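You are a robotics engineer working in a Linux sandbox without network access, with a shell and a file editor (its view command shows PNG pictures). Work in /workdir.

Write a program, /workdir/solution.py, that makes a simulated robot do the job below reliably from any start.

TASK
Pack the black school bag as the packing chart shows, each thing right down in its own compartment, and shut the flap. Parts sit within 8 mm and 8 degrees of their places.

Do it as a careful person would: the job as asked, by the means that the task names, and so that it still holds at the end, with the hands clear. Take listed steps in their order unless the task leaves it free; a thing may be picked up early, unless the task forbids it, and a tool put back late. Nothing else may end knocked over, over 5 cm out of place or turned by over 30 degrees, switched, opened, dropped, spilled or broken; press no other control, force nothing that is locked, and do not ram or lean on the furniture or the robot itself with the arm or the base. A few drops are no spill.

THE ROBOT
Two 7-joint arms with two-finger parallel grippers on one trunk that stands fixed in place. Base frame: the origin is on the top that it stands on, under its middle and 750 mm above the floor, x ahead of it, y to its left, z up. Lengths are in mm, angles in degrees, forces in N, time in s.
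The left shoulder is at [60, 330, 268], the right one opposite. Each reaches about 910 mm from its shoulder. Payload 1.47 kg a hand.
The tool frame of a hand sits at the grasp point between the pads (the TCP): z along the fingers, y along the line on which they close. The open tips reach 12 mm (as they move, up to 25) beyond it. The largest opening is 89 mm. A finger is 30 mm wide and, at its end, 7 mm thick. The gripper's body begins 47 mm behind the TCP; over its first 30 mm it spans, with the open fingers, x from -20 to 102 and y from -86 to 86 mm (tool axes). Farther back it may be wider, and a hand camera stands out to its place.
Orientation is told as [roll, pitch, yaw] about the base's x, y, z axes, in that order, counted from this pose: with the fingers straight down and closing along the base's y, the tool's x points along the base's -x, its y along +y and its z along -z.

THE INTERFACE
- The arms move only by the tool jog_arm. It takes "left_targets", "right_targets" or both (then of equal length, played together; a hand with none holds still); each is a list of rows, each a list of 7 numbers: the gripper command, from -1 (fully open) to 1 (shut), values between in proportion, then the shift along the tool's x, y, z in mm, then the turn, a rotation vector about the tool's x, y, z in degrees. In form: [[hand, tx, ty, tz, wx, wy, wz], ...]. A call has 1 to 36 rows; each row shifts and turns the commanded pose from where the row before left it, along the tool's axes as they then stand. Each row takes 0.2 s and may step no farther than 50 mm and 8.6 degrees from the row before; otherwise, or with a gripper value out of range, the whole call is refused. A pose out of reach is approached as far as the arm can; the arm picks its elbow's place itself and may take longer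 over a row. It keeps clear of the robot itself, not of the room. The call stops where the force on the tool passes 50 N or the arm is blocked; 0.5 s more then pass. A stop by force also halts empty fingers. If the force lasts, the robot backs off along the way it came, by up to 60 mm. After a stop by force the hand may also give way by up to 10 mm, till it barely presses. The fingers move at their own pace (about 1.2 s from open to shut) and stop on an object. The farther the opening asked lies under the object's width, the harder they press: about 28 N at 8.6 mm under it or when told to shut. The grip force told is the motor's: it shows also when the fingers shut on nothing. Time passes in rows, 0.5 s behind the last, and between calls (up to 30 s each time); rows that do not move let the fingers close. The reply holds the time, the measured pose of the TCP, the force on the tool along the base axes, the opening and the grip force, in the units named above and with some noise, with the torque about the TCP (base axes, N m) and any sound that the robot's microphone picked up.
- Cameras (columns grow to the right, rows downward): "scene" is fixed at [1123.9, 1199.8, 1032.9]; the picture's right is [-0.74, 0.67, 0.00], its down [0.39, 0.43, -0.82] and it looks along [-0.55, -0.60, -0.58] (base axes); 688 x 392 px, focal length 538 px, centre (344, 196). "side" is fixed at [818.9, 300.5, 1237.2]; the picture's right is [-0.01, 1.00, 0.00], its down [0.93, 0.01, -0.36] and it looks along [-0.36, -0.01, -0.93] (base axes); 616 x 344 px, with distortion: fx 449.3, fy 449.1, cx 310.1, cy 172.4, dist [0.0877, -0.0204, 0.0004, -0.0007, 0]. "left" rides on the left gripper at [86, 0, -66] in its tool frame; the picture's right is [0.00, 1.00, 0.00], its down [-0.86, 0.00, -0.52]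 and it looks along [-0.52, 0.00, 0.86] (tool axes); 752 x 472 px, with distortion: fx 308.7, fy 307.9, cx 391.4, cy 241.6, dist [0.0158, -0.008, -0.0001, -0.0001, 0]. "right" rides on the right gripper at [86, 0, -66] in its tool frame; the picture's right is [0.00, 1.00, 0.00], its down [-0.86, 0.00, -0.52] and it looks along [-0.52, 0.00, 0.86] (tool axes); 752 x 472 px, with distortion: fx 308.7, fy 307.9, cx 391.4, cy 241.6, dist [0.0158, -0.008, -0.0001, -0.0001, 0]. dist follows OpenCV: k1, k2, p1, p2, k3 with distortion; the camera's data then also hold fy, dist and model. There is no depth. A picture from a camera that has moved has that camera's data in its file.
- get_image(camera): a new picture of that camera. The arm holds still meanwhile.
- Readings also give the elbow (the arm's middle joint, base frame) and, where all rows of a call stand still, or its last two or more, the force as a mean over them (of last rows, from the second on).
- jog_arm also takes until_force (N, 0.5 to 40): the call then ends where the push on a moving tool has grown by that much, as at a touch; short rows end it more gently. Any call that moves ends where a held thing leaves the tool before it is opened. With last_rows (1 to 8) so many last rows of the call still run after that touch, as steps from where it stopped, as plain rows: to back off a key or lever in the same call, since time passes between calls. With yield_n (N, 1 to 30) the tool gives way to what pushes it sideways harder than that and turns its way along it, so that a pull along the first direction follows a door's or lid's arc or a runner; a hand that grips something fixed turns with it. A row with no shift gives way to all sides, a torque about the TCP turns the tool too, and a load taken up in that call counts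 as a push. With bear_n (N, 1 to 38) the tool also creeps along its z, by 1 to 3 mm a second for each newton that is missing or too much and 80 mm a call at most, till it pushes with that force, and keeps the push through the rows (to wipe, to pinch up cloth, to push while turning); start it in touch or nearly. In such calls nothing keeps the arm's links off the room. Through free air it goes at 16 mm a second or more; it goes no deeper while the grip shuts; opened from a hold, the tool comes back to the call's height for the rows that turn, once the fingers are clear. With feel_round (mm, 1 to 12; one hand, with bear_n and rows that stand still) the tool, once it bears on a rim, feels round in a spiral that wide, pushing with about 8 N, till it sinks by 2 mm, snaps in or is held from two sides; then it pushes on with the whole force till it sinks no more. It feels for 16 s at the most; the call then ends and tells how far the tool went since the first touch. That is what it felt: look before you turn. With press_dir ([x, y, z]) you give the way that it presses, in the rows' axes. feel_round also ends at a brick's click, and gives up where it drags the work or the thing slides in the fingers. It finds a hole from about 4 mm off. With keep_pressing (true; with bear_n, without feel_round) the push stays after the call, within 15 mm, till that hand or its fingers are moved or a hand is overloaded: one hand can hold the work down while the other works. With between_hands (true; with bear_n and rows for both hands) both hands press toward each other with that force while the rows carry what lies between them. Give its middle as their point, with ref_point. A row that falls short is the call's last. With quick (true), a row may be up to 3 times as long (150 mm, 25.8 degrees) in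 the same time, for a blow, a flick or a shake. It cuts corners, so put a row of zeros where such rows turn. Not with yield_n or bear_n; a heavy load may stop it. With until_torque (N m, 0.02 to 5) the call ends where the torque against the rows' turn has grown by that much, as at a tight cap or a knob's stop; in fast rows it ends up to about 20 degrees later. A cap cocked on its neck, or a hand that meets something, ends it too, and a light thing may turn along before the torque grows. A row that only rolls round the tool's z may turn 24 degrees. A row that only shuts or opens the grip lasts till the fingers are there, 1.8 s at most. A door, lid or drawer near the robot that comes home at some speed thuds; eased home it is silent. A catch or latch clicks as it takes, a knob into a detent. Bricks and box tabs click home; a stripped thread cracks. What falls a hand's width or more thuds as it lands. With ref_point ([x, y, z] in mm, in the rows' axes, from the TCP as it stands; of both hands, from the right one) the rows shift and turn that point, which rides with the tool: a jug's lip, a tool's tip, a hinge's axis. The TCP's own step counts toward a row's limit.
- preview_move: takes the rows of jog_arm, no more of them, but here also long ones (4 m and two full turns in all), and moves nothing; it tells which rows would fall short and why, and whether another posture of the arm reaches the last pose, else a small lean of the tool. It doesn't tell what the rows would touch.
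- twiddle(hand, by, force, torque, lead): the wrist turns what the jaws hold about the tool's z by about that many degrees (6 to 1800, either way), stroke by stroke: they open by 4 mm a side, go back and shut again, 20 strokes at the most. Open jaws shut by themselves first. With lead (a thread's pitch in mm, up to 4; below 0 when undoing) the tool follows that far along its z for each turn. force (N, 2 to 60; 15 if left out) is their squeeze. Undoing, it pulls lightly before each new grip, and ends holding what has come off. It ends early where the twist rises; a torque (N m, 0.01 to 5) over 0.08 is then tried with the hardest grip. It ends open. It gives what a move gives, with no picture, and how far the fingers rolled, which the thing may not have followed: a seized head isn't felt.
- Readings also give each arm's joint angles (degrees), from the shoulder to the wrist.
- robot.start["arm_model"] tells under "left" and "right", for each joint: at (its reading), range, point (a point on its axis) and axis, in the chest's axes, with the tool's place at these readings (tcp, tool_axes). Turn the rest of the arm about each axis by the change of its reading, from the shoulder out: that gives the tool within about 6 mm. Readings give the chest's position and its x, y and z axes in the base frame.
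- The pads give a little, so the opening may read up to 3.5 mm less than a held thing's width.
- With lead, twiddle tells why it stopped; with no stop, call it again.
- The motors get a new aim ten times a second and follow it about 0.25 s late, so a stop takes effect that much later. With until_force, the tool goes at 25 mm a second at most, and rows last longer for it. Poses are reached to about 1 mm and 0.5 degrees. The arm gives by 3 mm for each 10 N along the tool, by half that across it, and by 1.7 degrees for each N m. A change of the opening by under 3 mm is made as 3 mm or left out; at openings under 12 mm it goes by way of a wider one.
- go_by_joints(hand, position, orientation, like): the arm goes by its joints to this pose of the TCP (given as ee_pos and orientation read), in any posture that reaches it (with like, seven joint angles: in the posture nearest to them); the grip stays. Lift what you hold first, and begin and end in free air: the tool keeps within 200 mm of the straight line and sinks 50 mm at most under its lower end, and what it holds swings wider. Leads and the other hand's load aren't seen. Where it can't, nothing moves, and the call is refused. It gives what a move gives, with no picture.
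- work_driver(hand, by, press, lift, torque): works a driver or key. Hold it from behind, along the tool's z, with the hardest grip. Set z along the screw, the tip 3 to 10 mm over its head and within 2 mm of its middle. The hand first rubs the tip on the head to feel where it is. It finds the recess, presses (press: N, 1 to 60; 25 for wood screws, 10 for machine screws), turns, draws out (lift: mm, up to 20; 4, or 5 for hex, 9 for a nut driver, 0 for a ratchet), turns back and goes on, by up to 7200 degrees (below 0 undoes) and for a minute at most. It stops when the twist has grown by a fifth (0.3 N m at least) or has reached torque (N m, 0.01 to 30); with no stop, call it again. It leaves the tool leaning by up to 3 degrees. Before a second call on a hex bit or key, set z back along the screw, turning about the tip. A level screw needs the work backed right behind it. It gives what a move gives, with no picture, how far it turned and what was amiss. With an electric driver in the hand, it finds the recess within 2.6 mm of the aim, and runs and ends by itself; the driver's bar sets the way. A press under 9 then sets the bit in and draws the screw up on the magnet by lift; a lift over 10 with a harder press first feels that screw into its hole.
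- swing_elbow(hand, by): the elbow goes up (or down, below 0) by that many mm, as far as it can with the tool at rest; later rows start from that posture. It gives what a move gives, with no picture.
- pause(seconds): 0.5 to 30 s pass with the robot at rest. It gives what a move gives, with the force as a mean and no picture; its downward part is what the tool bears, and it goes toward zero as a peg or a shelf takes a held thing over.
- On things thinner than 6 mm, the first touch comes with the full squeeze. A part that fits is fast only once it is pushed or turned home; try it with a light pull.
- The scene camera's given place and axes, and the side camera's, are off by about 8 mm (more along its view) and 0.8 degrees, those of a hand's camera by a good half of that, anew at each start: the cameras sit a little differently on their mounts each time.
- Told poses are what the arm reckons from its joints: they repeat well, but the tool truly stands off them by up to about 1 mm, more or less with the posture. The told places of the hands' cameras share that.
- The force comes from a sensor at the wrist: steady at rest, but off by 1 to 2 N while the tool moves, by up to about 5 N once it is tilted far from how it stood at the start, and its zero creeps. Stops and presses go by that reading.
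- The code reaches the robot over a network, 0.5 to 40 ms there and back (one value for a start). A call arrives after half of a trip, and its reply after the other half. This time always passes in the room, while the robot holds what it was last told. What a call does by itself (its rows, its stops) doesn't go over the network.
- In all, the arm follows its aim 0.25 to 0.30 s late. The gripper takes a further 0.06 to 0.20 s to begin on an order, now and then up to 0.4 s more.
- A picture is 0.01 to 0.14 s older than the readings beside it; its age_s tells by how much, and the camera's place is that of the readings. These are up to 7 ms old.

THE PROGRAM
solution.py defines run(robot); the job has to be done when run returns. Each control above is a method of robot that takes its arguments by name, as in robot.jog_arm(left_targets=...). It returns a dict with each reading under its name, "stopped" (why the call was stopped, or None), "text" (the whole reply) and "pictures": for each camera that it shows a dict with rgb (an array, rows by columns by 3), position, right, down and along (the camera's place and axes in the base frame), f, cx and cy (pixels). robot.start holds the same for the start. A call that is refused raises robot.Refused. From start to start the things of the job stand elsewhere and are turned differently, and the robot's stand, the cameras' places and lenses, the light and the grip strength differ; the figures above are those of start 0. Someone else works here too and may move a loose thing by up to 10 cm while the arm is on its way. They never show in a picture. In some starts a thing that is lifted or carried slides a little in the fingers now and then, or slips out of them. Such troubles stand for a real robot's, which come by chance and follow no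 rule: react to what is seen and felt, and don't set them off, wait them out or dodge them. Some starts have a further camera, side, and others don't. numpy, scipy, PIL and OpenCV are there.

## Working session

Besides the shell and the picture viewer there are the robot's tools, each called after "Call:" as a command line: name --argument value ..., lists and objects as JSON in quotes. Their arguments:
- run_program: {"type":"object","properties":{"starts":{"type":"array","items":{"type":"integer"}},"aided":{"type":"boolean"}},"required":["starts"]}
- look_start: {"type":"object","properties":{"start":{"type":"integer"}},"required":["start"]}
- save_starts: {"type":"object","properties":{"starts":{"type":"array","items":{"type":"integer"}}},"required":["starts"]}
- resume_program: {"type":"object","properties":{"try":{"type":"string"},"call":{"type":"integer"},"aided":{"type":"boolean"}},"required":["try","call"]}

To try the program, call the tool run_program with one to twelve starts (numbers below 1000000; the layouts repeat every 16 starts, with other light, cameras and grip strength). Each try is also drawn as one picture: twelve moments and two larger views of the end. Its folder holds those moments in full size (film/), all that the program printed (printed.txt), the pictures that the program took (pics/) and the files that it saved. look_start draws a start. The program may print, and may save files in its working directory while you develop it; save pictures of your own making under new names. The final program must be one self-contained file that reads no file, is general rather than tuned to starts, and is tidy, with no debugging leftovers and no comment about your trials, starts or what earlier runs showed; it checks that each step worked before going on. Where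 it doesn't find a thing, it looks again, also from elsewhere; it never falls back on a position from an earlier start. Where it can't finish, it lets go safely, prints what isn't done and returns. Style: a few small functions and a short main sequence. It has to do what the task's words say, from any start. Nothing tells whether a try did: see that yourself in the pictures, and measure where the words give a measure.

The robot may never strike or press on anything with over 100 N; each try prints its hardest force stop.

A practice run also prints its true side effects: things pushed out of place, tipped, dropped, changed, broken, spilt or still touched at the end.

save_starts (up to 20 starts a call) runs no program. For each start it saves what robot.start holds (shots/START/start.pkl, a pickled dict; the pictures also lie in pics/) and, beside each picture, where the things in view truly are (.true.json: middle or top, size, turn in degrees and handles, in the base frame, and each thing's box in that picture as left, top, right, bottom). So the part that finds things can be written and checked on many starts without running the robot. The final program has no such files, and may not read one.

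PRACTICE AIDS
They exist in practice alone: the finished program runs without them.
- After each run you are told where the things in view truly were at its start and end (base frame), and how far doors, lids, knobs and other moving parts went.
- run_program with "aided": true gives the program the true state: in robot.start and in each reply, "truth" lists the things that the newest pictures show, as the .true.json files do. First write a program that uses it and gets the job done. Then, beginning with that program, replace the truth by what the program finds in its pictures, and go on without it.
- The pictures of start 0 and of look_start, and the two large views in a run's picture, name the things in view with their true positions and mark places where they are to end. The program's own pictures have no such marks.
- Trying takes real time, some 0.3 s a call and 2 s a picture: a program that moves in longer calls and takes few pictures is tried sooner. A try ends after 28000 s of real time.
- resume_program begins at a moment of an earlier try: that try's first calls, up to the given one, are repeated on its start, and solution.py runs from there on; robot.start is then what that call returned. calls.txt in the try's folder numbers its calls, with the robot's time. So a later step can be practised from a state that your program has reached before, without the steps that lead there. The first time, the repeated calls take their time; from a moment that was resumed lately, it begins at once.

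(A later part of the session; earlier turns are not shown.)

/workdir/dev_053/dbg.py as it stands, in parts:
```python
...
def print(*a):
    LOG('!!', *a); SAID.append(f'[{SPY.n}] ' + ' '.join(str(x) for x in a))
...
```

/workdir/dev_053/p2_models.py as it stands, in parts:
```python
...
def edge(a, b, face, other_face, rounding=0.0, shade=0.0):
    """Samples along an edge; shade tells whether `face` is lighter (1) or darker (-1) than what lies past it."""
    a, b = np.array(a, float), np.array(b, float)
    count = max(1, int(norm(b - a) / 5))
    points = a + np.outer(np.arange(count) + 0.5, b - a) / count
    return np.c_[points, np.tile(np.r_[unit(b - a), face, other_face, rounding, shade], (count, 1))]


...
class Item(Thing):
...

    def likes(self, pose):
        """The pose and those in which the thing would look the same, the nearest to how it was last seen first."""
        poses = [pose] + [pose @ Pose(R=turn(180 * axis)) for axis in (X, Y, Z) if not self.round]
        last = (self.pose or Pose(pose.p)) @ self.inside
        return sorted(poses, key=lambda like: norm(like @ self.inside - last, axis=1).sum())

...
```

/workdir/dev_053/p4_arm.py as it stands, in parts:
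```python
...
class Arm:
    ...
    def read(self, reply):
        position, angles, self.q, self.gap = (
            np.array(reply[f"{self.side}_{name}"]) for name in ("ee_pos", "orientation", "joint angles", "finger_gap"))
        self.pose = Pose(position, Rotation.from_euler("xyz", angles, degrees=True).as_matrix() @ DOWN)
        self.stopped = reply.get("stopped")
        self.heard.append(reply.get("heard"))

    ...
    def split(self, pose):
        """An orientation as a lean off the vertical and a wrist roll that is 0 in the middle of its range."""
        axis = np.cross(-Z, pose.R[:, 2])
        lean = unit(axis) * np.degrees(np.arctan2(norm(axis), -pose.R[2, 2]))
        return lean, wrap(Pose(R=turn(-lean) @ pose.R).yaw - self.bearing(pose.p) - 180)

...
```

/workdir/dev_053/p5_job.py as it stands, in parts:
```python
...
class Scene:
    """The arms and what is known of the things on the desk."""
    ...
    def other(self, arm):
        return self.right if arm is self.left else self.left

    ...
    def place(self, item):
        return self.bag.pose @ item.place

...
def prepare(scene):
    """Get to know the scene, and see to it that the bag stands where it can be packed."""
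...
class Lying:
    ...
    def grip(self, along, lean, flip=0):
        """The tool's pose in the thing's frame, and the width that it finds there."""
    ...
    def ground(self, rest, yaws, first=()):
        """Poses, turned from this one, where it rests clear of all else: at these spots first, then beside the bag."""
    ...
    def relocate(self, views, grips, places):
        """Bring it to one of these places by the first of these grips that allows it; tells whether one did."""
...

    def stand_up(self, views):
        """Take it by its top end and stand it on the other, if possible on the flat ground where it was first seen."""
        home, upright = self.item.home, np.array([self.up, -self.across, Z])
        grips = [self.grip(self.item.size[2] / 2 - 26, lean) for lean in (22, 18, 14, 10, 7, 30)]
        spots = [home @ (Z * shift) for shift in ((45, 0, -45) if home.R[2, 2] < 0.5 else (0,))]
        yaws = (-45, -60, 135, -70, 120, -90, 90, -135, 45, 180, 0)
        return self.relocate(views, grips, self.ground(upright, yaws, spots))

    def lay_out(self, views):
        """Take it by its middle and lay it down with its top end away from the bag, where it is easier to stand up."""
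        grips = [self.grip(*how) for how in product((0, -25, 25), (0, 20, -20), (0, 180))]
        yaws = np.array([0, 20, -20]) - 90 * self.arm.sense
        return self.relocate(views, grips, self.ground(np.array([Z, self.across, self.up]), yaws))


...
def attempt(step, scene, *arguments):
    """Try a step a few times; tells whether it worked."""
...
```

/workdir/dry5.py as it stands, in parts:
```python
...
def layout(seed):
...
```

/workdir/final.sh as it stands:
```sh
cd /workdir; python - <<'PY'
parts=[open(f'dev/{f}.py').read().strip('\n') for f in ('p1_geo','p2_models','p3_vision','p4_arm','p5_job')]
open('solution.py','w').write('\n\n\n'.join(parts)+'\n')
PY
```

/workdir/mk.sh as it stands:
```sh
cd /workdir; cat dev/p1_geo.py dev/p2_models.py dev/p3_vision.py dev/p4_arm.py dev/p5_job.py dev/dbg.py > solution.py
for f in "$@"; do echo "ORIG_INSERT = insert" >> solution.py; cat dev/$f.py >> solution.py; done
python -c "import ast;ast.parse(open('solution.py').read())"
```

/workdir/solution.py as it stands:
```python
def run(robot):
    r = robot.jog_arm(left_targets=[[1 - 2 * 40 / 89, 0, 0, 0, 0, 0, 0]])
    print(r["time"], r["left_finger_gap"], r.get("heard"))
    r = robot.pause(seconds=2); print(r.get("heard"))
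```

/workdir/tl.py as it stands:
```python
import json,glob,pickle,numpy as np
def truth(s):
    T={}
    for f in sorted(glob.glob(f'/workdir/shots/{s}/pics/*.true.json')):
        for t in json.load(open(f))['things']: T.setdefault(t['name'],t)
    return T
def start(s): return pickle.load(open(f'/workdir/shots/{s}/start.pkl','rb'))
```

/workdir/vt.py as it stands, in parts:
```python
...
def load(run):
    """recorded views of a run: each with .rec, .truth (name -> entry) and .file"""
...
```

```bash
cd /workdir; grep -n "\.home" dev/p*.py | cut -c1-160; grep -n "def make_items" -A14 dev/p2_models.py; python3 - <<'EOF'
p='dev/p5_job.py'; s=open(p).read()
a=s.index('    def stand_up(self'); b=s.index('    def lay_out(self')
s=s[:a]+'''    def stand_up(self, views):
        """Take it by its top end and stand it on the other, if possible well in from the desk's edge."""
        item, upright = self.item, np.array([self.up, -self.across, Z])
        grips = [self.grip(item.size[2] / 2 - 26, lean) for lean in (22, 18, 14, 10, 7, 30)]
        neighbours = [other for other in self.scene.packed if norm(other.home.p - item.home.p) < 130]
        spots = [spot for thing in neighbours[-1:] + [item] for spot in thing.footprint()]
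        yaws = (-45, -60, 135, -70, 120, -90, 90, -135, 45, 180, 0)
        return self.relocate(views, grips, self.ground(upright, yaws, spots))

'''+s[b:]
open(p,'w').write(s)
p='dev/p2_models.py'; s=open(p).read()
s=s.replace('''    def likes(self, pose):
        """The pose and those in which''','''    def footprint(self):
        """Spots along the ground where it was first seen, which is known to be flat."""
        lengths = self.size * (abs(self.home.R[2]) < 0.5)
        reach = self.home.R[:, lengths.argmax()] * (lengths.max() / 2 - 34)
        return [self.home.p + share * reach for share in ((1, 0, -1) if lengths.max() > 100 else (0,))]

    def likes(self, pose):
        """The pose and those in which''')
open(p,'w').write(s)
EOF
cat > dry7.py <<'EOF'
import sys; A7=sys.argv[1:]
exec(open('/workdir/dry5.py').read().split("if __name__=='__main__':\n  for")[0])
_EN=Scene.enter; _W=Scene.ways
def ways(s,arm,starts):
    global OPTS; OPTS=list(_W(s,arm,starts)); return OPTS
Scene.ways=ways
def en(s,arm,routes,gap,*but):
    who=inspect.stack(0)[1].function; t=time.time()
    r=_EN(s,arm,routes,gap,*but)
    if who=='set_down': out.append(f'{r.p[:2]} yaw {r.yaw:.0f} n{len(OPTS)} worth {max(o[0] for o in OPTS):.0f} q{arm.q} {time.time()-t:.0f}s')
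    return r
Scene.enter=en
for n in range(int(A7[0]),int(A7[1])):
    layout(n); out=[]; print=lambda *a,**k: out.append(' '.join(map(str,a))); sc=Scene(R); prepare(sc)
    for it in sc.items[:2]: it.pose=sc.place(it); sc.packed.append(it)
    it=sc.items[2]; t0=time.time(); start=it.pose; R.worst=(99,)
    ok=attempt(pack,sc,it)
    sys.stdout.write(f"{n} {start.p[:2]} {ok} {out} cpu {time.time()-t0:.0f} links {R.worst[0]}\n"); sys.stdout.flush()
EOF
(python3 dry7.py 0 16 > /tmp/a.txt 2>&1 & python3 dry7.py 16 32 > /tmp/b.txt 2>&1; wait; cat /tmp/a.txt /tmp/b.txt | cut -c1-200)
```

```text
dev/p5_job.py:33:        racked = [item.home for item in self.items if item.home and self.nearer(item.home.p) is self.right]
dev/p5_job.py:162:                    item.home = item.pose
dev/p5_job.py:178:            item.home = item.home or item.pose
dev/p5_job.py:369:        home, upright = self.item.home, np.array([self.up, -self.across, Z])
117:def make_items():
118-    """The things in the order in which they are packed, so that none is in the way of the fingers later."""
119-    return [make_flask(),
120-            Item("red dictionary", (32, 140, 100), (56, -78.3, 40), [(0.92, -0.03, -0.7)]),
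121-            make_pencil_case(),
122-            Item("pencil tin", (24, 82, 160), (56.2, 41.5, 6), [(-0.22, 0.52, -0.75), (-0.13, 0.4, -0.45)], 4),
123-            Item("green exercise book", (7, 226, 144), (22.2, -33, 6), [(-0.55, -0.38, -0.3)]),
124-            Item("beige reading book", (17, 226, 150), (0.2, -33, 6), [(0.06, -0.18, 0.1)]),
125-            Item("white magazine", (7, 226, 156), (-21.7, -33, 6), [(-0.02, 0.08, 0.35)]),
126-            make_document_case()]
127-
128-
129-class Bag(Thing):
130-    """The bag without its flap: x to its front, the origin under its middle. It stands, or lies on its open flap."""
131-    freedom, nudge = give(20, 20, 0.01, 0.01, 0.01, 5), give(1, 1, 0.01, 0.01, 0.01, 0.3)
0 [416. 509.] True ['[415. 554.] yaw 135 n16 worth 58 q[ 19.  17. -26.  97. -46. 112. -53.] 2s'] cpu 5 links 7
1 [441. 503.] True ['[359. 526.] yaw 135 n1 worth 33 q[ -2.   5.   3. 109. -47. 117. -46.] 0s'] cpu 2 links 4
2 [488. 505.] True ['[409. 536.] yaw 135 n1 worth 53 q[ -4.  14.   4.  98. -49. 118. -48.] 0s'] cpu 1 links 15
3 [417. 525.] True ['[334. 543.] yaw 135 n1 worth 32 q[ -3.  -0.   1. 115. -48. 115. -47.] 0s'] cpu 1 links 10
4 [440. 509.] True ['[440. 464.] yaw -45 n3 worth 29 q[ 17. -34. -66. 141.  57.  69.  61.] 4s'] cpu 9 links 8
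5 [439. 495.] True ['[360. 523.] yaw 135 n1 worth 35 q[ -3.   5.   4. 109. -47. 117. -46.] 0s'] cpu 1 links 12
6 [422. 519.] True ['[339. 534.] yaw 135 n1 worth 29 q[ -3.   1.   2. 114. -47. 116. -46.] 0s'] cpu 2 links 7
7 [436. 504.] True ['[357. 490.] yaw -60 n13 worth 28 q[-16. -12. -48. 125.  47. 103.  54.] 1s'] cpu 2 links 4
8 [437. 506.] True ['[358. 536.] yaw 135 n1 worth 54 q[ -4.   5.   3. 110. -48. 116. -47.] 0s'] cpu 2 links 11
9 [430. 513.] True ['[432. 558.] yaw 120 n13 worth 53 q[ 24.  10. -25. 108. -56. 104. -55.] 2s'] cpu 3 links 8
10 [438. 499.] True ['[360. 530.] yaw 135 n1 worth 40 q[ -3.   5.   3. 109. -47. 117. -46.] 0s'] cpu 1 links 11
11 [434. 493.] True ['[357. 527.] yaw 135 n2 worth 37 q[ 24.   7. -24. 110. -47. 117. -46.] 0s'] cpu 2 links 7
12 [439. 520.] True ['[357. 542.] yaw 135 n1 worth 36 q[ -5.   4.   3. 110. -48. 115. -47.] 0s'] cpu 1 links 11
13 [431. 496.] True ['[354. 528.] yaw -60 n13 worth 49 q[-17.  -2. -53. 117.  49. 111.  49.] 0s'] cpu 1 links 11
14 [427. 512.] True ['[350. 545.] yaw 135 n1 worth 46 q[ -5.   3.   3. 112. -48. 115. -47.] 0s'] cpu 2 links 9
15 [440. 509.] True ['[360. 536.] yaw 135 n1 worth 27 q[ -4.   5.   3. 109. -48. 116. -46.] 0s'] cpu 1 links 10
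16 [433. 511.] True ['[355. 543.] yaw 135 n1 worth 34 q[ -5.   4.   4. 110. -48. 115. -47.] 0s'] cpu 2 links 7
17 [444. 493.] True ['[363. 518.] yaw 135 n2 worth 34 q[ 24.   8. -23. 109. -46. 117. -46.] 0s'] cpu 2 links 9
18 [416. 517.] True ['[333. 537.] yaw 135 n1 worth 42 q[ -5.  -0.   4. 115. -48. 115. -46.] 0s'] cpu 2 links 8
19 [437. 506.] True ['[356. 529.] yaw 135 n1 worth 30 q[ -3.   4.   3. 110. -47. 116. -46.] 0s'] cpu 2 links 3
20 [443. 510.] True ['[363. 535.] yaw 135 n1 worth 52 q[ -5.   5.   5. 109. -48. 116. -46.] 0s'] cpu 2 links 8
21 [429. 519.] True ['[347. 537.] yaw 135 n1 worth 30 q[ 23.   7. -24. 113. -50. 117. -46.] 0s'] cpu 2 links 3
22 [431. 501.] True ['[353. 531.] yaw 135 n1 worth 27 q[ -2.   3.   2. 111. -47. 116. -46.] 0s'] cpu 1 links 5
23 [425. 518.] True ['[352. 462.] yaw -60 n16 worth 39 q[-15. -20. -46. 131.  45.  98.  58.] 2s'] cpu 3 links 7
24 [443. 527.] True ['[361. 547.] yaw 135 n2 worth 48 q[ 21.   8. -24. 110. -49. 115. -48.] 0s'] cpu 2 links 7
25 [426. 494.] True ['[347. 523.] yaw 135 n1 worth 42 q[ -2.   2.   3. 112. -47. 117. -45.] 0s'] cpu 2 links 9
26 [438. 501.] True ['[359. 531.] yaw -60 n14 worth 45 q[-17.  -1. -53. 116.  50. 112.  49.] 1s'] cpu 2 links 10
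27 [414. 531.] True ['[338. 478.] yaw -60 n10 worth 41 q[ -4. -24. -57. 129.  40.  98.  60.] 1s'] cpu 2 links 5
28 [426. 486.] True ['[350. 521.] yaw 135 n1 worth 30 q[ -3.   3.   4. 111. -46. 117. -45.] 0s'] cpu 1 links 7
29 [438. 501.] True ['[361. 535.] yaw 135 n1 worth 33 q[ -4.   5.   3. 109. -48. 116. -46.] 0s'] cpu 1 links 6
30 [437. 519.] True ['[356. 544.] yaw 135 n1 worth 30 q[ -5.   4.   3. 110. -48. 115. -47.] 0s'] cpu 1 links 13
31 [444. 502.] True ['[362. 523.] yaw 135 n1 worth 45 q[ -2.   5.   3. 109. -47. 117. -46.] 0s'] cpu 1 links 12
```

```bash
cd /workdir; python3 - <<'EOF'
import tl,json,glob
for n in range(16):
    T={}
    for f in glob.glob(f'shots/{n}/pics/*.true.json'):
        d=json.load(open(f))
        for t in (d if isinstance(d,list) else d.get('things',[])): T[t['name']]=t
    c=T.get('packing chart'); tr=T.get('school things tray')
    print(n, c and {k:c[k] for k in c if k in('centre','size','yaw','tilt')}, tr and tr['centre'])
EOF
```

```text
0 None [351.0, 514.0, 6.0]
1 None None
2 None [423.0, 515.0, 6.0]
3 None [351.0, 524.0, 6.0]
4 None None
5 None [374.0, 502.0, 6.0]
6 None [357.0, 515.0, 6.0]
7 None [371.0, 506.0, 6.0]
8 None [372.0, 514.0, 6.0]
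9 None [365.0, 521.0, 6.0]
10 None [374.0, 508.0, 6.0]
11 None [370.0, 505.0, 6.0]
12 None [374.0, 522.0, 6.0]
13 None [367.0, 506.0, 6.0]
14 None None
15 None [375.0, 515.0, 6.0]
```

```bash
cd /workdir; sh mk.sh; cat lg.sh
```

```text
#!/bin/sh
# lg.sh run from to [width]
python - "$@" <<'PY'
import sys,re
run,a,b=sys.argv[1],int(sys.argv[2]),int(sys.argv[3]); w=int(sys.argv[4]) if len(sys.argv)>4 else 170; n=0
for l in open(f'/workdir/runs/{run}/log.txt'):
    m=re.match(r'  \[(\d+)\]',l)
    if m: n=int(m.group(1))
    if a<=n<=b: print(re.sub(r'\s+',' ',re.sub(r'(?<=\d)\.\d(?=[,\]])','',l) if m else l).replace(', ',',')[:w])
PY
```

Call:
run_program --starts '[225,226,227,229,231,237]' --aided true

```text
start 225: the program ran to its end; ended at 552 s after 321 calls; force stops 0; side effects: none; picture: runs/062_start225/film.png
truly, at the start (base frame, mm): school bag middle [329.0, 214.0, 87.0], turned 88.0 degrees; frosted document case middle [276.0, -94.0, 89.0], turned 78.0 degrees; white magazine middle [323.0, -104.0, 86.0], turned 78.0 degrees; beige reading book middle [369.0, -114.0, 83.0], turned 78.0 degrees; green exercise book middle [416.0, -124.0, 80.0], turned 78.0 degrees; red dictionary middle [361.0, 490.0, 54.0], turned 93.0 degrees; small pencil tin middle [463.0, -134.0, 88.0], turned 78.0 degrees; small teal flask middle [292.0, 559.0, 82.0], turned 93.0 degrees; flowered pencil case middle [441.0, 503.0, 20.0], turned -177.0 degrees; school bag flap middle [191.0, 219.0, 240.0], turned to 150.0 degrees (shut 0.0, open 150.0); book rack middle [369.0, -114.0, 28.0], turned 78.0 degrees; school things tray middle [375.0, 506.0, 6.0], turned 93.0 degrees
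truly, at the end (base frame, mm): school bag middle [329.0, 214.0, 87.0], turned 88.0 degrees; frosted document case middle [284.0, 184.0, 87.0], turned 89.0 degrees; white magazine middle [305.0, 181.0, 84.0], turned 88.0 degrees; beige reading book middle [327.0, 182.0, 81.0], turned 88.0 degrees; green exercise book middle [351.0, 181.0, 78.0], turned 88.0 degrees; red dictionary middle [384.0, 135.0, 90.0], turned 88.0 degrees; small pencil tin middle [388.0, 251.0, 86.0], turned 88.0 degrees; small teal flask middle [309.0, 333.0, 84.0], turned 169.0 degrees; flowered pencil case middle [365.0, 332.0, 85.0], turned 88.0 degrees; school bag flap middle [370.0, 213.0, 162.0], turned to -0.0 degrees (shut 0.0, open 150.0); book rack middle [369.0, -114.0, 28.0], turned 78.0 degrees; school things tray middle [375.0, 506.0, 6.0], turned 93.0 degrees
truly, parts that move: school bag flap turns from 0 (shut) to 150 (open) degrees: 150 at the start, -0 to 150 on the way, -0 at the end
[75] pack: the red dictionary is not in the fingers | [321] Done. cpu 105

start 226: the program ran to its end; ended at 587 s after 330 calls; force stops 0; side effects: none; picture: runs/062_start226/film.png
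truly, at the start (base frame, mm): school bag middle [463.0, 211.0, 97.0], turned 85.0 degrees; frosted document case middle [296.0, -112.0, 89.0], turned 74.0 degrees; white magazine middle [343.0, -125.0, 86.0], turned 74.0 degrees; beige reading book middle [389.0, -138.0, 83.0], turned 74.0 degrees; green exercise book middle [435.0, -151.0, 80.0], turned 74.0 degrees; red dictionary middle [408.0, 500.0, 54.0], turned 87.0 degrees; small pencil tin middle [481.0, -164.0, 88.0], turned 74.0 degrees; small teal flask middle [347.0, 577.0, 82.0], turned 87.0 degrees; flowered pencil case middle [488.0, 505.0, 20.0], turned 177.0 degrees; packing chart middle [111.0, 637.0, 133.0], turned 80.0 degrees; school things tray middle [423.0, 514.0, 6.0], turned 87.0 degrees; book rack middle [389.0, -138.0, 28.0], turned 74.0 degrees; blue plug middle [436.0, 953.0, 6.0], turned -90.0 degrees
truly, at the end (base frame, mm): school bag middle [364.0, 204.0, 87.0], turned 85.0 degrees; frosted document case middle [317.0, 174.0, 87.0], turned 86.0 degrees; white magazine middle [339.0, 173.0, 84.0], turned 85.0 degrees; beige reading book middle [363.0, 172.0, 81.0], turned 85.0 degrees; green exercise book middle [385.0, 171.0, 78.0], turned 85.0 degrees; red dictionary middle [413.0, 123.0, 90.0], turned 85.0 degrees; small pencil tin middle [424.0, 242.0, 86.0], turned 86.0 degrees; small teal flask middle [349.0, 327.0, 84.0], turned 23.0 degrees; flowered pencil case middle [404.0, 321.0, 85.0], turned 85.0 degrees; school bag flap middle [405.0, 201.0, 162.0], turned to -0.0 degrees (shut 0.0, open 150.0); book rack middle [389.0, -138.0, 28.0], turned 74.0 degrees; school things tray middle [423.0, 514.0, 6.0], turned 87.0 degrees
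truly, parts that move: school bag flap turns from 0 (shut) to 150 (open) degrees: 149.9 at the start, -0 to 150 on the way, -0 at the end
[330] Done. cpu 99

start 227: the program ran to its end; ended at 504 s after 296 calls; force stops 0; side effects: none; picture: runs/062_start227/film.png
truly, at the start (base frame, mm): school bag middle [349.0, 210.0, 87.0], turned 85.0 degrees; frosted document case middle [284.0, -143.0, 89.0], turned 99.0 degrees; white magazine middle [331.0, -136.0, 86.0], turned 99.0 degrees; beige reading book middle [379.0, -128.0, 83.0], turned 99.0 degrees; green exercise book middle [426.0, -121.0, 80.0], turned 99.0 degrees; red dictionary middle [338.0, 507.0, 54.0], turned 97.0 degrees; small pencil tin middle [473.0, -113.0, 88.0], turned 99.0 degrees; small teal flask middle [265.0, 572.0, 82.0], turned 97.0 degrees; flowered pencil case middle [417.0, 525.0, 20.0], turned -173.0 degrees; school bag flap middle [211.0, 222.0, 240.0], turned to 150.0 degrees (shut 0.0, open 150.0); school things tray middle [351.0, 524.0, 6.0], turned 97.0 degrees; book rack middle [379.0, -128.0, 28.0], turned 99.0 degrees
truly, at the end (base frame, mm): school bag middle [349.0, 210.0, 87.0], turned 85.0 degrees; frosted document case middle [302.0, 182.0, 87.0], turned 85.0 degrees; white magazine middle [325.0, 178.0, 84.0], turned 85.0 degrees; beige reading book middle [346.0, 177.0, 81.0], turned 85.0 degrees; green exercise book middle [370.0, 175.0, 78.0], turned 85.0 degrees; red dictionary middle [399.0, 126.0, 90.0], turned 85.0 degrees; small pencil tin middle [408.0, 245.0, 86.0], turned 85.0 degrees; small teal flask middle [334.0, 330.0, 84.0], turned 84.0 degrees; flowered pencil case middle [390.0, 325.0, 85.0], turned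 85.0 degrees; school bag flap middle [389.0, 206.0, 162.0], turned to -0.0 degrees (shut 0.0, open 150.0); book rack middle [379.0, -128.0, 28.0], turned 99.0 degrees; school things tray middle [351.0, 524.0, 6.0], turned 97.0 degrees
truly, parts that move: school bag flap turns from 0 (shut) to 150 (open) degrees: 150 at the start, -0 to 150 on the way, -0 at the end
[296] Done. cpu 86

start 229: the program ran to its end; ended at 579 s after 326 calls; force stops 0; side effects: none; picture: runs/062_start229/film.png
truly, at the start (base frame, mm): school bag middle [338.0, 192.0, 87.0], turned 102.0 degrees; frosted document case middle [283.0, -139.0, 89.0], turned 89.0 degrees; white magazine middle [331.0, -139.0, 86.0], turned 89.0 degrees; beige reading book middle [379.0, -139.0, 83.0], turned 89.0 degrees; green exercise book middle [427.0, -140.0, 80.0], turned 89.0 degrees; red dictionary middle [359.0, 487.0, 54.0], turned 89.0 degrees; small pencil tin middle [475.0, -140.0, 88.0], turned 89.0 degrees; small teal flask middle [295.0, 562.0, 82.0], turned 89.0 degrees; flowered pencil case middle [439.0, 495.0, 20.0], turned 179.0 degrees; school bag flap middle [203.0, 164.0, 240.0], turned to 150.0 degrees (shut 0.0, open 150.0); book rack middle [379.0, -139.0, 28.0], turned 89.0 degrees; school things tray middle [374.0, 502.0, 6.0], turned 89.0 degrees
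truly, at the end (base frame, mm): school bag middle [368.0, 198.0, 87.0], turned 99.0 degrees; frosted document case middle [328.0, 159.0, 87.0], turned 100.0 degrees; white magazine middle [351.0, 163.0, 84.0], turned 99.0 degrees; beige reading book middle [373.0, 165.0, 81.0], turned 99.0 degrees; green exercise book middle [395.0, 170.0, 78.0], turned 99.0 degrees; red dictionary middle [435.0, 128.0, 90.0], turned 99.0 degrees; small pencil tin middle [417.0, 249.0, 86.0], turned 99.0 degrees; small teal flask middle [323.0, 312.0, 84.0], turned 146.0 degrees; flowered pencil case middle [380.0, 321.0, 85.0], turned 99.0 degrees; school bag flap middle [407.0, 204.0, 162.0], turned to -0.0 degrees (shut 0.0, open 150.0); book rack middle [379.0, -139.0, 28.0], turned 89.0 degrees; school things tray middle [374.0, 502.0, 6.0], turned 89.0 degrees
truly, parts that move: school bag flap turns from 0 (shut) to 150 (open) degrees: 150 at the start, -0 to 150 on the way, -0 at the end
[7] ['the left upper arm leant on something, up to 5 N'] | [11] ['the left upper arm leant on something, up to 5 N'] | [20] ['the left upper arm leant on something, up to 5 N'] | [326] Done. cpu 115

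start 231: the program ran to its end; ended at 492 s after 295 calls; force stops 0; side effects: none; picture: runs/062_start231/film.png
truly, at the start (base frame, mm): school bag middle [336.0, 214.0, 87.0], turned 89.0 degrees; frosted document case middle [276.0, -139.0, 89.0], turned 103.0 degrees; white magazine middle [323.0, -129.0, 86.0], turned 103.0 degrees; beige reading book middle [370.0, -118.0, 83.0], turned 103.0 degrees; green exercise book middle [417.0, -108.0, 80.0], turned 103.0 degrees; red dictionary middle [357.0, 490.0, 54.0], turned 94.0 degrees; small pencil tin middle [464.0, -97.0, 88.0], turned 103.0 degrees; small teal flask middle [288.0, 559.0, 82.0], turned 94.0 degrees; flowered pencil case middle [436.0, 504.0, 20.0], turned -176.0 degrees; school bag flap middle [198.0, 217.0, 240.0], turned to 150.0 degrees (shut 0.0, open 150.0); school things tray middle [371.0, 506.0, 6.0], turned 94.0 degrees; book rack middle [370.0, -118.0, 28.0], turned 103.0 degrees
truly, at the end (base frame, mm): school bag middle [336.0, 214.0, 87.0], turned 89.0 degrees; frosted document case middle [292.0, 181.0, 87.0], turned 89.0 degrees; white magazine middle [314.0, 180.0, 84.0], turned 89.0 degrees; beige reading book middle [336.0, 181.0, 81.0], turned 89.0 degrees; green exercise book middle [358.0, 181.0, 78.0], turned 89.0 degrees; red dictionary middle [392.0, 135.0, 90.0], turned 89.0 degrees; small pencil tin middle [394.0, 255.0, 86.0], turned 90.0 degrees; small teal flask middle [312.0, 335.0, 84.0], turned 145.0 degrees; flowered pencil case middle [368.0, 333.0, 85.0], turned 90.0 degrees; school bag flap middle [377.0, 213.0, 162.0], turned to -0.0 degrees (shut 0.0, open 150.0); book rack middle [370.0, -118.0, 28.0], turned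 103.0 degrees; school things tray middle [371.0, 506.0, 6.0], turned 94.0 degrees
truly, parts that move: school bag flap turns from 0 (shut) to 150 (open) degrees: 150 at the start, -0 to 150 on the way, -0 at the end
[295] Done. cpu 81

start 237: the program ran to its end; ended at 489 s after 295 calls; force stops 0; side effects: none; picture: runs/062_start237/film.png
truly, at the start (base frame, mm): school bag middle [357.0, 215.0, 87.0], turned 90.0 degrees; frosted document case middle [289.0, -154.0, 89.0], turned 106.0 degrees; white magazine middle [335.0, -141.0, 86.0], turned 106.0 degrees; beige reading book middle [381.0, -128.0, 83.0], turned 106.0 degrees; green exercise book middle [427.0, -114.0, 80.0], turned 106.0 degrees; red dictionary middle [351.0, 492.0, 54.0], turned 86.0 degrees; small pencil tin middle [473.0, -101.0, 88.0], turned 106.0 degrees; small teal flask middle [290.0, 569.0, 82.0], turned 86.0 degrees; flowered pencil case middle [431.0, 496.0, 20.0], turned 176.0 degrees; school bag flap middle [219.0, 216.0, 240.0], turned to 150.0 degrees (shut 0.0, open 150.0); book rack middle [381.0, -128.0, 28.0], turned 106.0 degrees; school things tray middle [367.0, 506.0, 6.0], turned 86.0 degrees
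truly, at the end (base frame, mm): school bag middle [357.0, 215.0, 87.0], turned 90.0 degrees; frosted document case middle [312.0, 182.0, 87.0], turned 90.0 degrees; white magazine middle [335.0, 181.0, 84.0], turned 90.0 degrees; beige reading book middle [357.0, 182.0, 81.0], turned 89.0 degrees; green exercise book middle [380.0, 184.0, 78.0], turned 89.0 degrees; red dictionary middle [412.0, 137.0, 90.0], turned 90.0 degrees; small pencil tin middle [414.0, 258.0, 86.0], turned 90.0 degrees; small teal flask middle [331.0, 337.0, 84.0], turned 131.0 degrees; flowered pencil case middle [386.0, 333.0, 85.0], turned 90.0 degrees; school bag flap middle [397.0, 215.0, 162.0], turned to -0.0 degrees (shut 0.0, open 150.0); book rack middle [381.0, -128.0, 28.0], turned 106.0 degrees; school things tray middle [367.0, 506.0, 6.0], turned 86.0 degrees
truly, parts that move: school bag flap turns from 0 (shut) to 150 (open) degrees: 150 at the start, -0 to 150 on the way, -0 at the end
[295] Done. cpu 84
```

```bash
cd /workdir; for s in 225 226 227 229 231 237; do echo "== $s refused $(grep -c REFUSED runs/062_start$s/log.txt)"; grep -A1 "T flowered pencil case" runs/062_start$s/log.txt | grep -v "^--" | awk 'NR>=3 && NR<=10' | cut -c1-150; done; ls runs/062_start227/film
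```

```text
== 225 refused 0
     T flowered pencil case -> [362.0, 522.0, 284.0] -135.0 0 
  [129] 242.0 go_b L [371.8, 512.0, 345.5] [-0.1, -67.9, 135.0] F[-2.2, 1.9, -4.3] gap 54.0/24 q[-3, 5, 4, 109, -47, 117, -46] 
     T flowered pencil case -> [361.0, 522.0, 145.0] -135.0 0 
  [130] 243.6 jog_ L [371.7, 511.9, 205.4] [0.1, -68.1, 135.0] F[-2.2, 2.1, -4.1] gap 54.0/24 q[-4, 15, 3, 118, -43, 102, -32] 
     T flowered pencil case -> [360.0, 522.0, 99.0] -135.0 0 
  [133] 246.3 jog_ L [370.9, 512.1, 160.3] [0.4, -68.1, 134.7] F[-2.1, 1.8, -4.2] gap 54.0/24 q[-4, 20, 2, 120, -43, 98, -28] 
     T flowered pencil case -> [361.0, 522.0, 83.0] -135.0 0 
  [134] 248.8 jog_ L [371.1, 512.4, 144.1] [0.2, -68.1, 134.9] F[-2.5, 1.8, -2.7] gap 54.0/24 q[-4, 22, 2, 120, -43, 96, -27] ['stopped in row 10 (lef
== 226 refused 0
     T flowered pencil case -> [408.0, 534.0, 283.0] -135.0 0 
  [138] 269.8 go_b L [418.4, 523.3, 345.5] [-0.5, -67.8, 135.4] F[0.1, -0.2, -0.6] gap 54.0/27 q[-4, 14, 3, 98, -49, 118, -48] 
     T flowered pencil case -> [408.0, 534.0, 142.0] -135.0 0 
  [139] 271.4 jog_ L [418.9, 523.5, 204.6] [-0.3, -68.2, 135.3] F[0.2, -0.3, -0.4] gap 54.0/27 q[-4, 23, 3, 107, -45, 104, -34] 
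     T flowered pencil case -> [408.0, 534.0, 98.0] -135.0 0 
  [142] 274.1 jog_ L [419.3, 523.8, 160.1] [-0.1, -68.1, 135.2] F[0.2, -0.3, -0.5] gap 54.0/27 q[-5, 28, 2, 108, -45, 100, -31] 
     T flowered pencil case -> [408.0, 534.0, 83.0] -135.0 0 
  [143] 276.6 jog_ L [418.6, 523.4, 145.1] [-0.1, -68.1, 135.2] F[0.0, -0.5, 0.8] gap 54.0/27 q[-5, 29, 2, 108, -44, 99, -30] ['stopped in row 10 (lef
== 227 refused 0
     T flowered pencil case -> [334.0, 541.0, 284.0] -135.0 0 
  [104] 190.8 go_b L [345.5, 531.2, 345.5] [0.2, -68.0, 134.7] F[0.1, -0.4, -1.6] gap 54.0/27 q[-6, 0, 4, 115, -48, 114, -47] 
     T flowered pencil case -> [334.0, 542.0, 143.0] -135.0 0 
  [105] 192.4 jog_ L [345.3, 532.0, 205.0] [0.3, -67.9, 134.8] F[0.3, -0.3, -1.3] gap 54.0/27 q[-6, 11, 2, 124, -45, 100, -32] 
     T flowered pencil case -> [334.0, 542.0, 99.0] -135.0 0 
  [108] 195.0 jog_ L [345.3, 531.9, 160.8] [0.4, -67.9, 134.7] F[0.0, -0.1, -1.3] gap 54.0/27 q[-7, 16, 2, 125, -45, 95, -28] 
     T flowered pencil case -> [334.0, 541.0, 83.0] -135.0 0 
  [109] 197.6 jog_ L [345.6, 531.9, 144.9] [0.4, -68.0, 134.7] F[-0.3, -0.3, 0.2] gap 54.0/27 q[-7, 18, 2, 125, -45, 94, -27] ['stopped in row 11 (lef
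== 229 refused 0
     T flowered pencil case -> [354.0, 529.0, 283.0] -135.0 8 
  [134] 265.3 go_b L [371.4, 511.4, 345.2] [-0.5, -68.0, 135.5] F[-0.3, 0.2, -0.9] gap 54.0/28 q[-1, 5, 2, 109, -47, 117, -45] 
     T flowered pencil case -> [354.0, 530.0, 143.0] -135.0 9 
  [135] 266.9 jog_ L [371.4, 512.1, 204.5] [-0.5, -68.2, 135.3] F[-0.2, 0.1, -0.8] gap 54.0/27 q[-2, 15, 1, 119, -43, 102, -32] 
     T flowered pencil case -> [360.0, 523.0, 101.0] -135.0 1 
  [138] 269.3 jog_ L [370.2, 512.7, 166.4] [-0.1, -58.9, 134.9] F[-0.3, 0.5, -0.4] gap 54.0/26 q[-4, 13, 0, 124, -40, 91, -32] 
     T flowered pencil case -> [360.0, 523.0, 83.0] -135.0 1 
  [139] 272.2 jog_ L [369.9, 512.9, 148.4] [0.0, -59.0, 134.9] F[-0.1, -0.1, 0.7] gap 54.0/28 q[-5, 15, 0, 124, -41, 89, -30] ['stopped in row 12 (lef
== 231 refused 0
     T flowered pencil case -> [356.0, 491.0, 283.0] 30.0 0 
  [104] 190.0 go_b L [348.4, 504.6, 344.5] [-0.1, -68.3, -59.9] F[1.7, -0.1, -4.0] gap 54.0/24 q[-15, -12, -48, 125, 47, 103, 54] 
     T flowered pencil case -> [356.0, 492.0, 143.0] 30.0 0 
  [105] 191.6 jog_ L [348.4, 504.9, 204.6] [0.1, -68.4, -60.0] F[1.7, 0.1, -4.3] gap 54.0/25 q[-16, 8, -51, 132, 52, 100, 30] 
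     T flowered pencil case -> [356.0, 491.0, 99.0] 30.0 0 
  [108] 194.2 jog_ L [348.6, 504.2, 160.5] [0.0, -68.3, -60.0] F[1.5, 0.1, -3.8] gap 54.0/25 q[-18, 16, -49, 133, 55, 99, 23] 
     T flowered pencil case -> [357.0, 491.0, 83.0] 30.0 0 
  [109] 196.8 jog_ L [349.1, 504.4, 144.5] [-0.1, -68.3, -59.9] F[1.7, -0.2, -2.7] gap 54.0/23 q[-19, 19, -48, 133, 57, 99, 21] ['stopped in row 11 (l
== 237 refused 0
     T flowered pencil case -> [352.0, 529.0, 283.0] 30.0 0 
  [104] 190.6 go_b L [343.7, 542.8, 345.6] [-0.1, -68.2, -59.9] F[0.3, 1.0, -1.0] gap 54.0/21 q[-21, -2, -48, 117, 49, 112, 49] 
     T flowered pencil case -> [352.0, 529.0, 138.0] 30.0 0 
  [105] 192.1 jog_ L [343.4, 542.9, 204.9] [0.0, -68.2, -60.0] F[0.7, 0.4, -1.1] gap 54.0/22 q[-22, 15, -50, 125, 53, 106, 28] 
     T flowered pencil case -> [352.0, 528.0, 99.0] 30.0 0 
  [108] 194.4 jog_ L [343.8, 542.5, 166.2] [-0.1, -68.2, -59.9] F[0.1, 0.9, -1.1] gap 54.0/22 q[-24, 21, -48, 125, 55, 105, 22] 
     T flowered pencil case -> [352.0, 528.0, 83.0] 30.0 0 
  [109] 197.0 jog_ L [344.1, 542.0, 150.4] [0.0, -68.2, -60.0] F[0.2, 0.7, 0.4] gap 54.0/22 q[-25, 24, -46, 125, 56, 104, 20] ['stopped in row 10 (lef
00_0s.png
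01_31s.png
02_58s.png
03_91s.png
04_118s.png
05_140s.png
06_180s.png
07_214s.png
08_275s.png
09_347s.png
10_410s.png
11_504s.png
```

```bash
cd /workdir; sh final.sh; grep -c "LOG\|pickle\|truth\|open(" solution.py; grep -n "open(" solution.py; awk 'length>120' solution.py | wc -l; python3 -m pyflakes solution.py 2>&1 | head -5; cp solution.py solution_063.py; rm -rf dev_063; cp -r dev dev_063
```

```text
3
1367:def flap_is_open(scene):
1410:    if flap_is_open(scene):
1412:    if flap_is_open(scene) or not ("click" in str(scene.right.heard) or press_flap(scene)):
0
python3.13: No module named pyflakes
```

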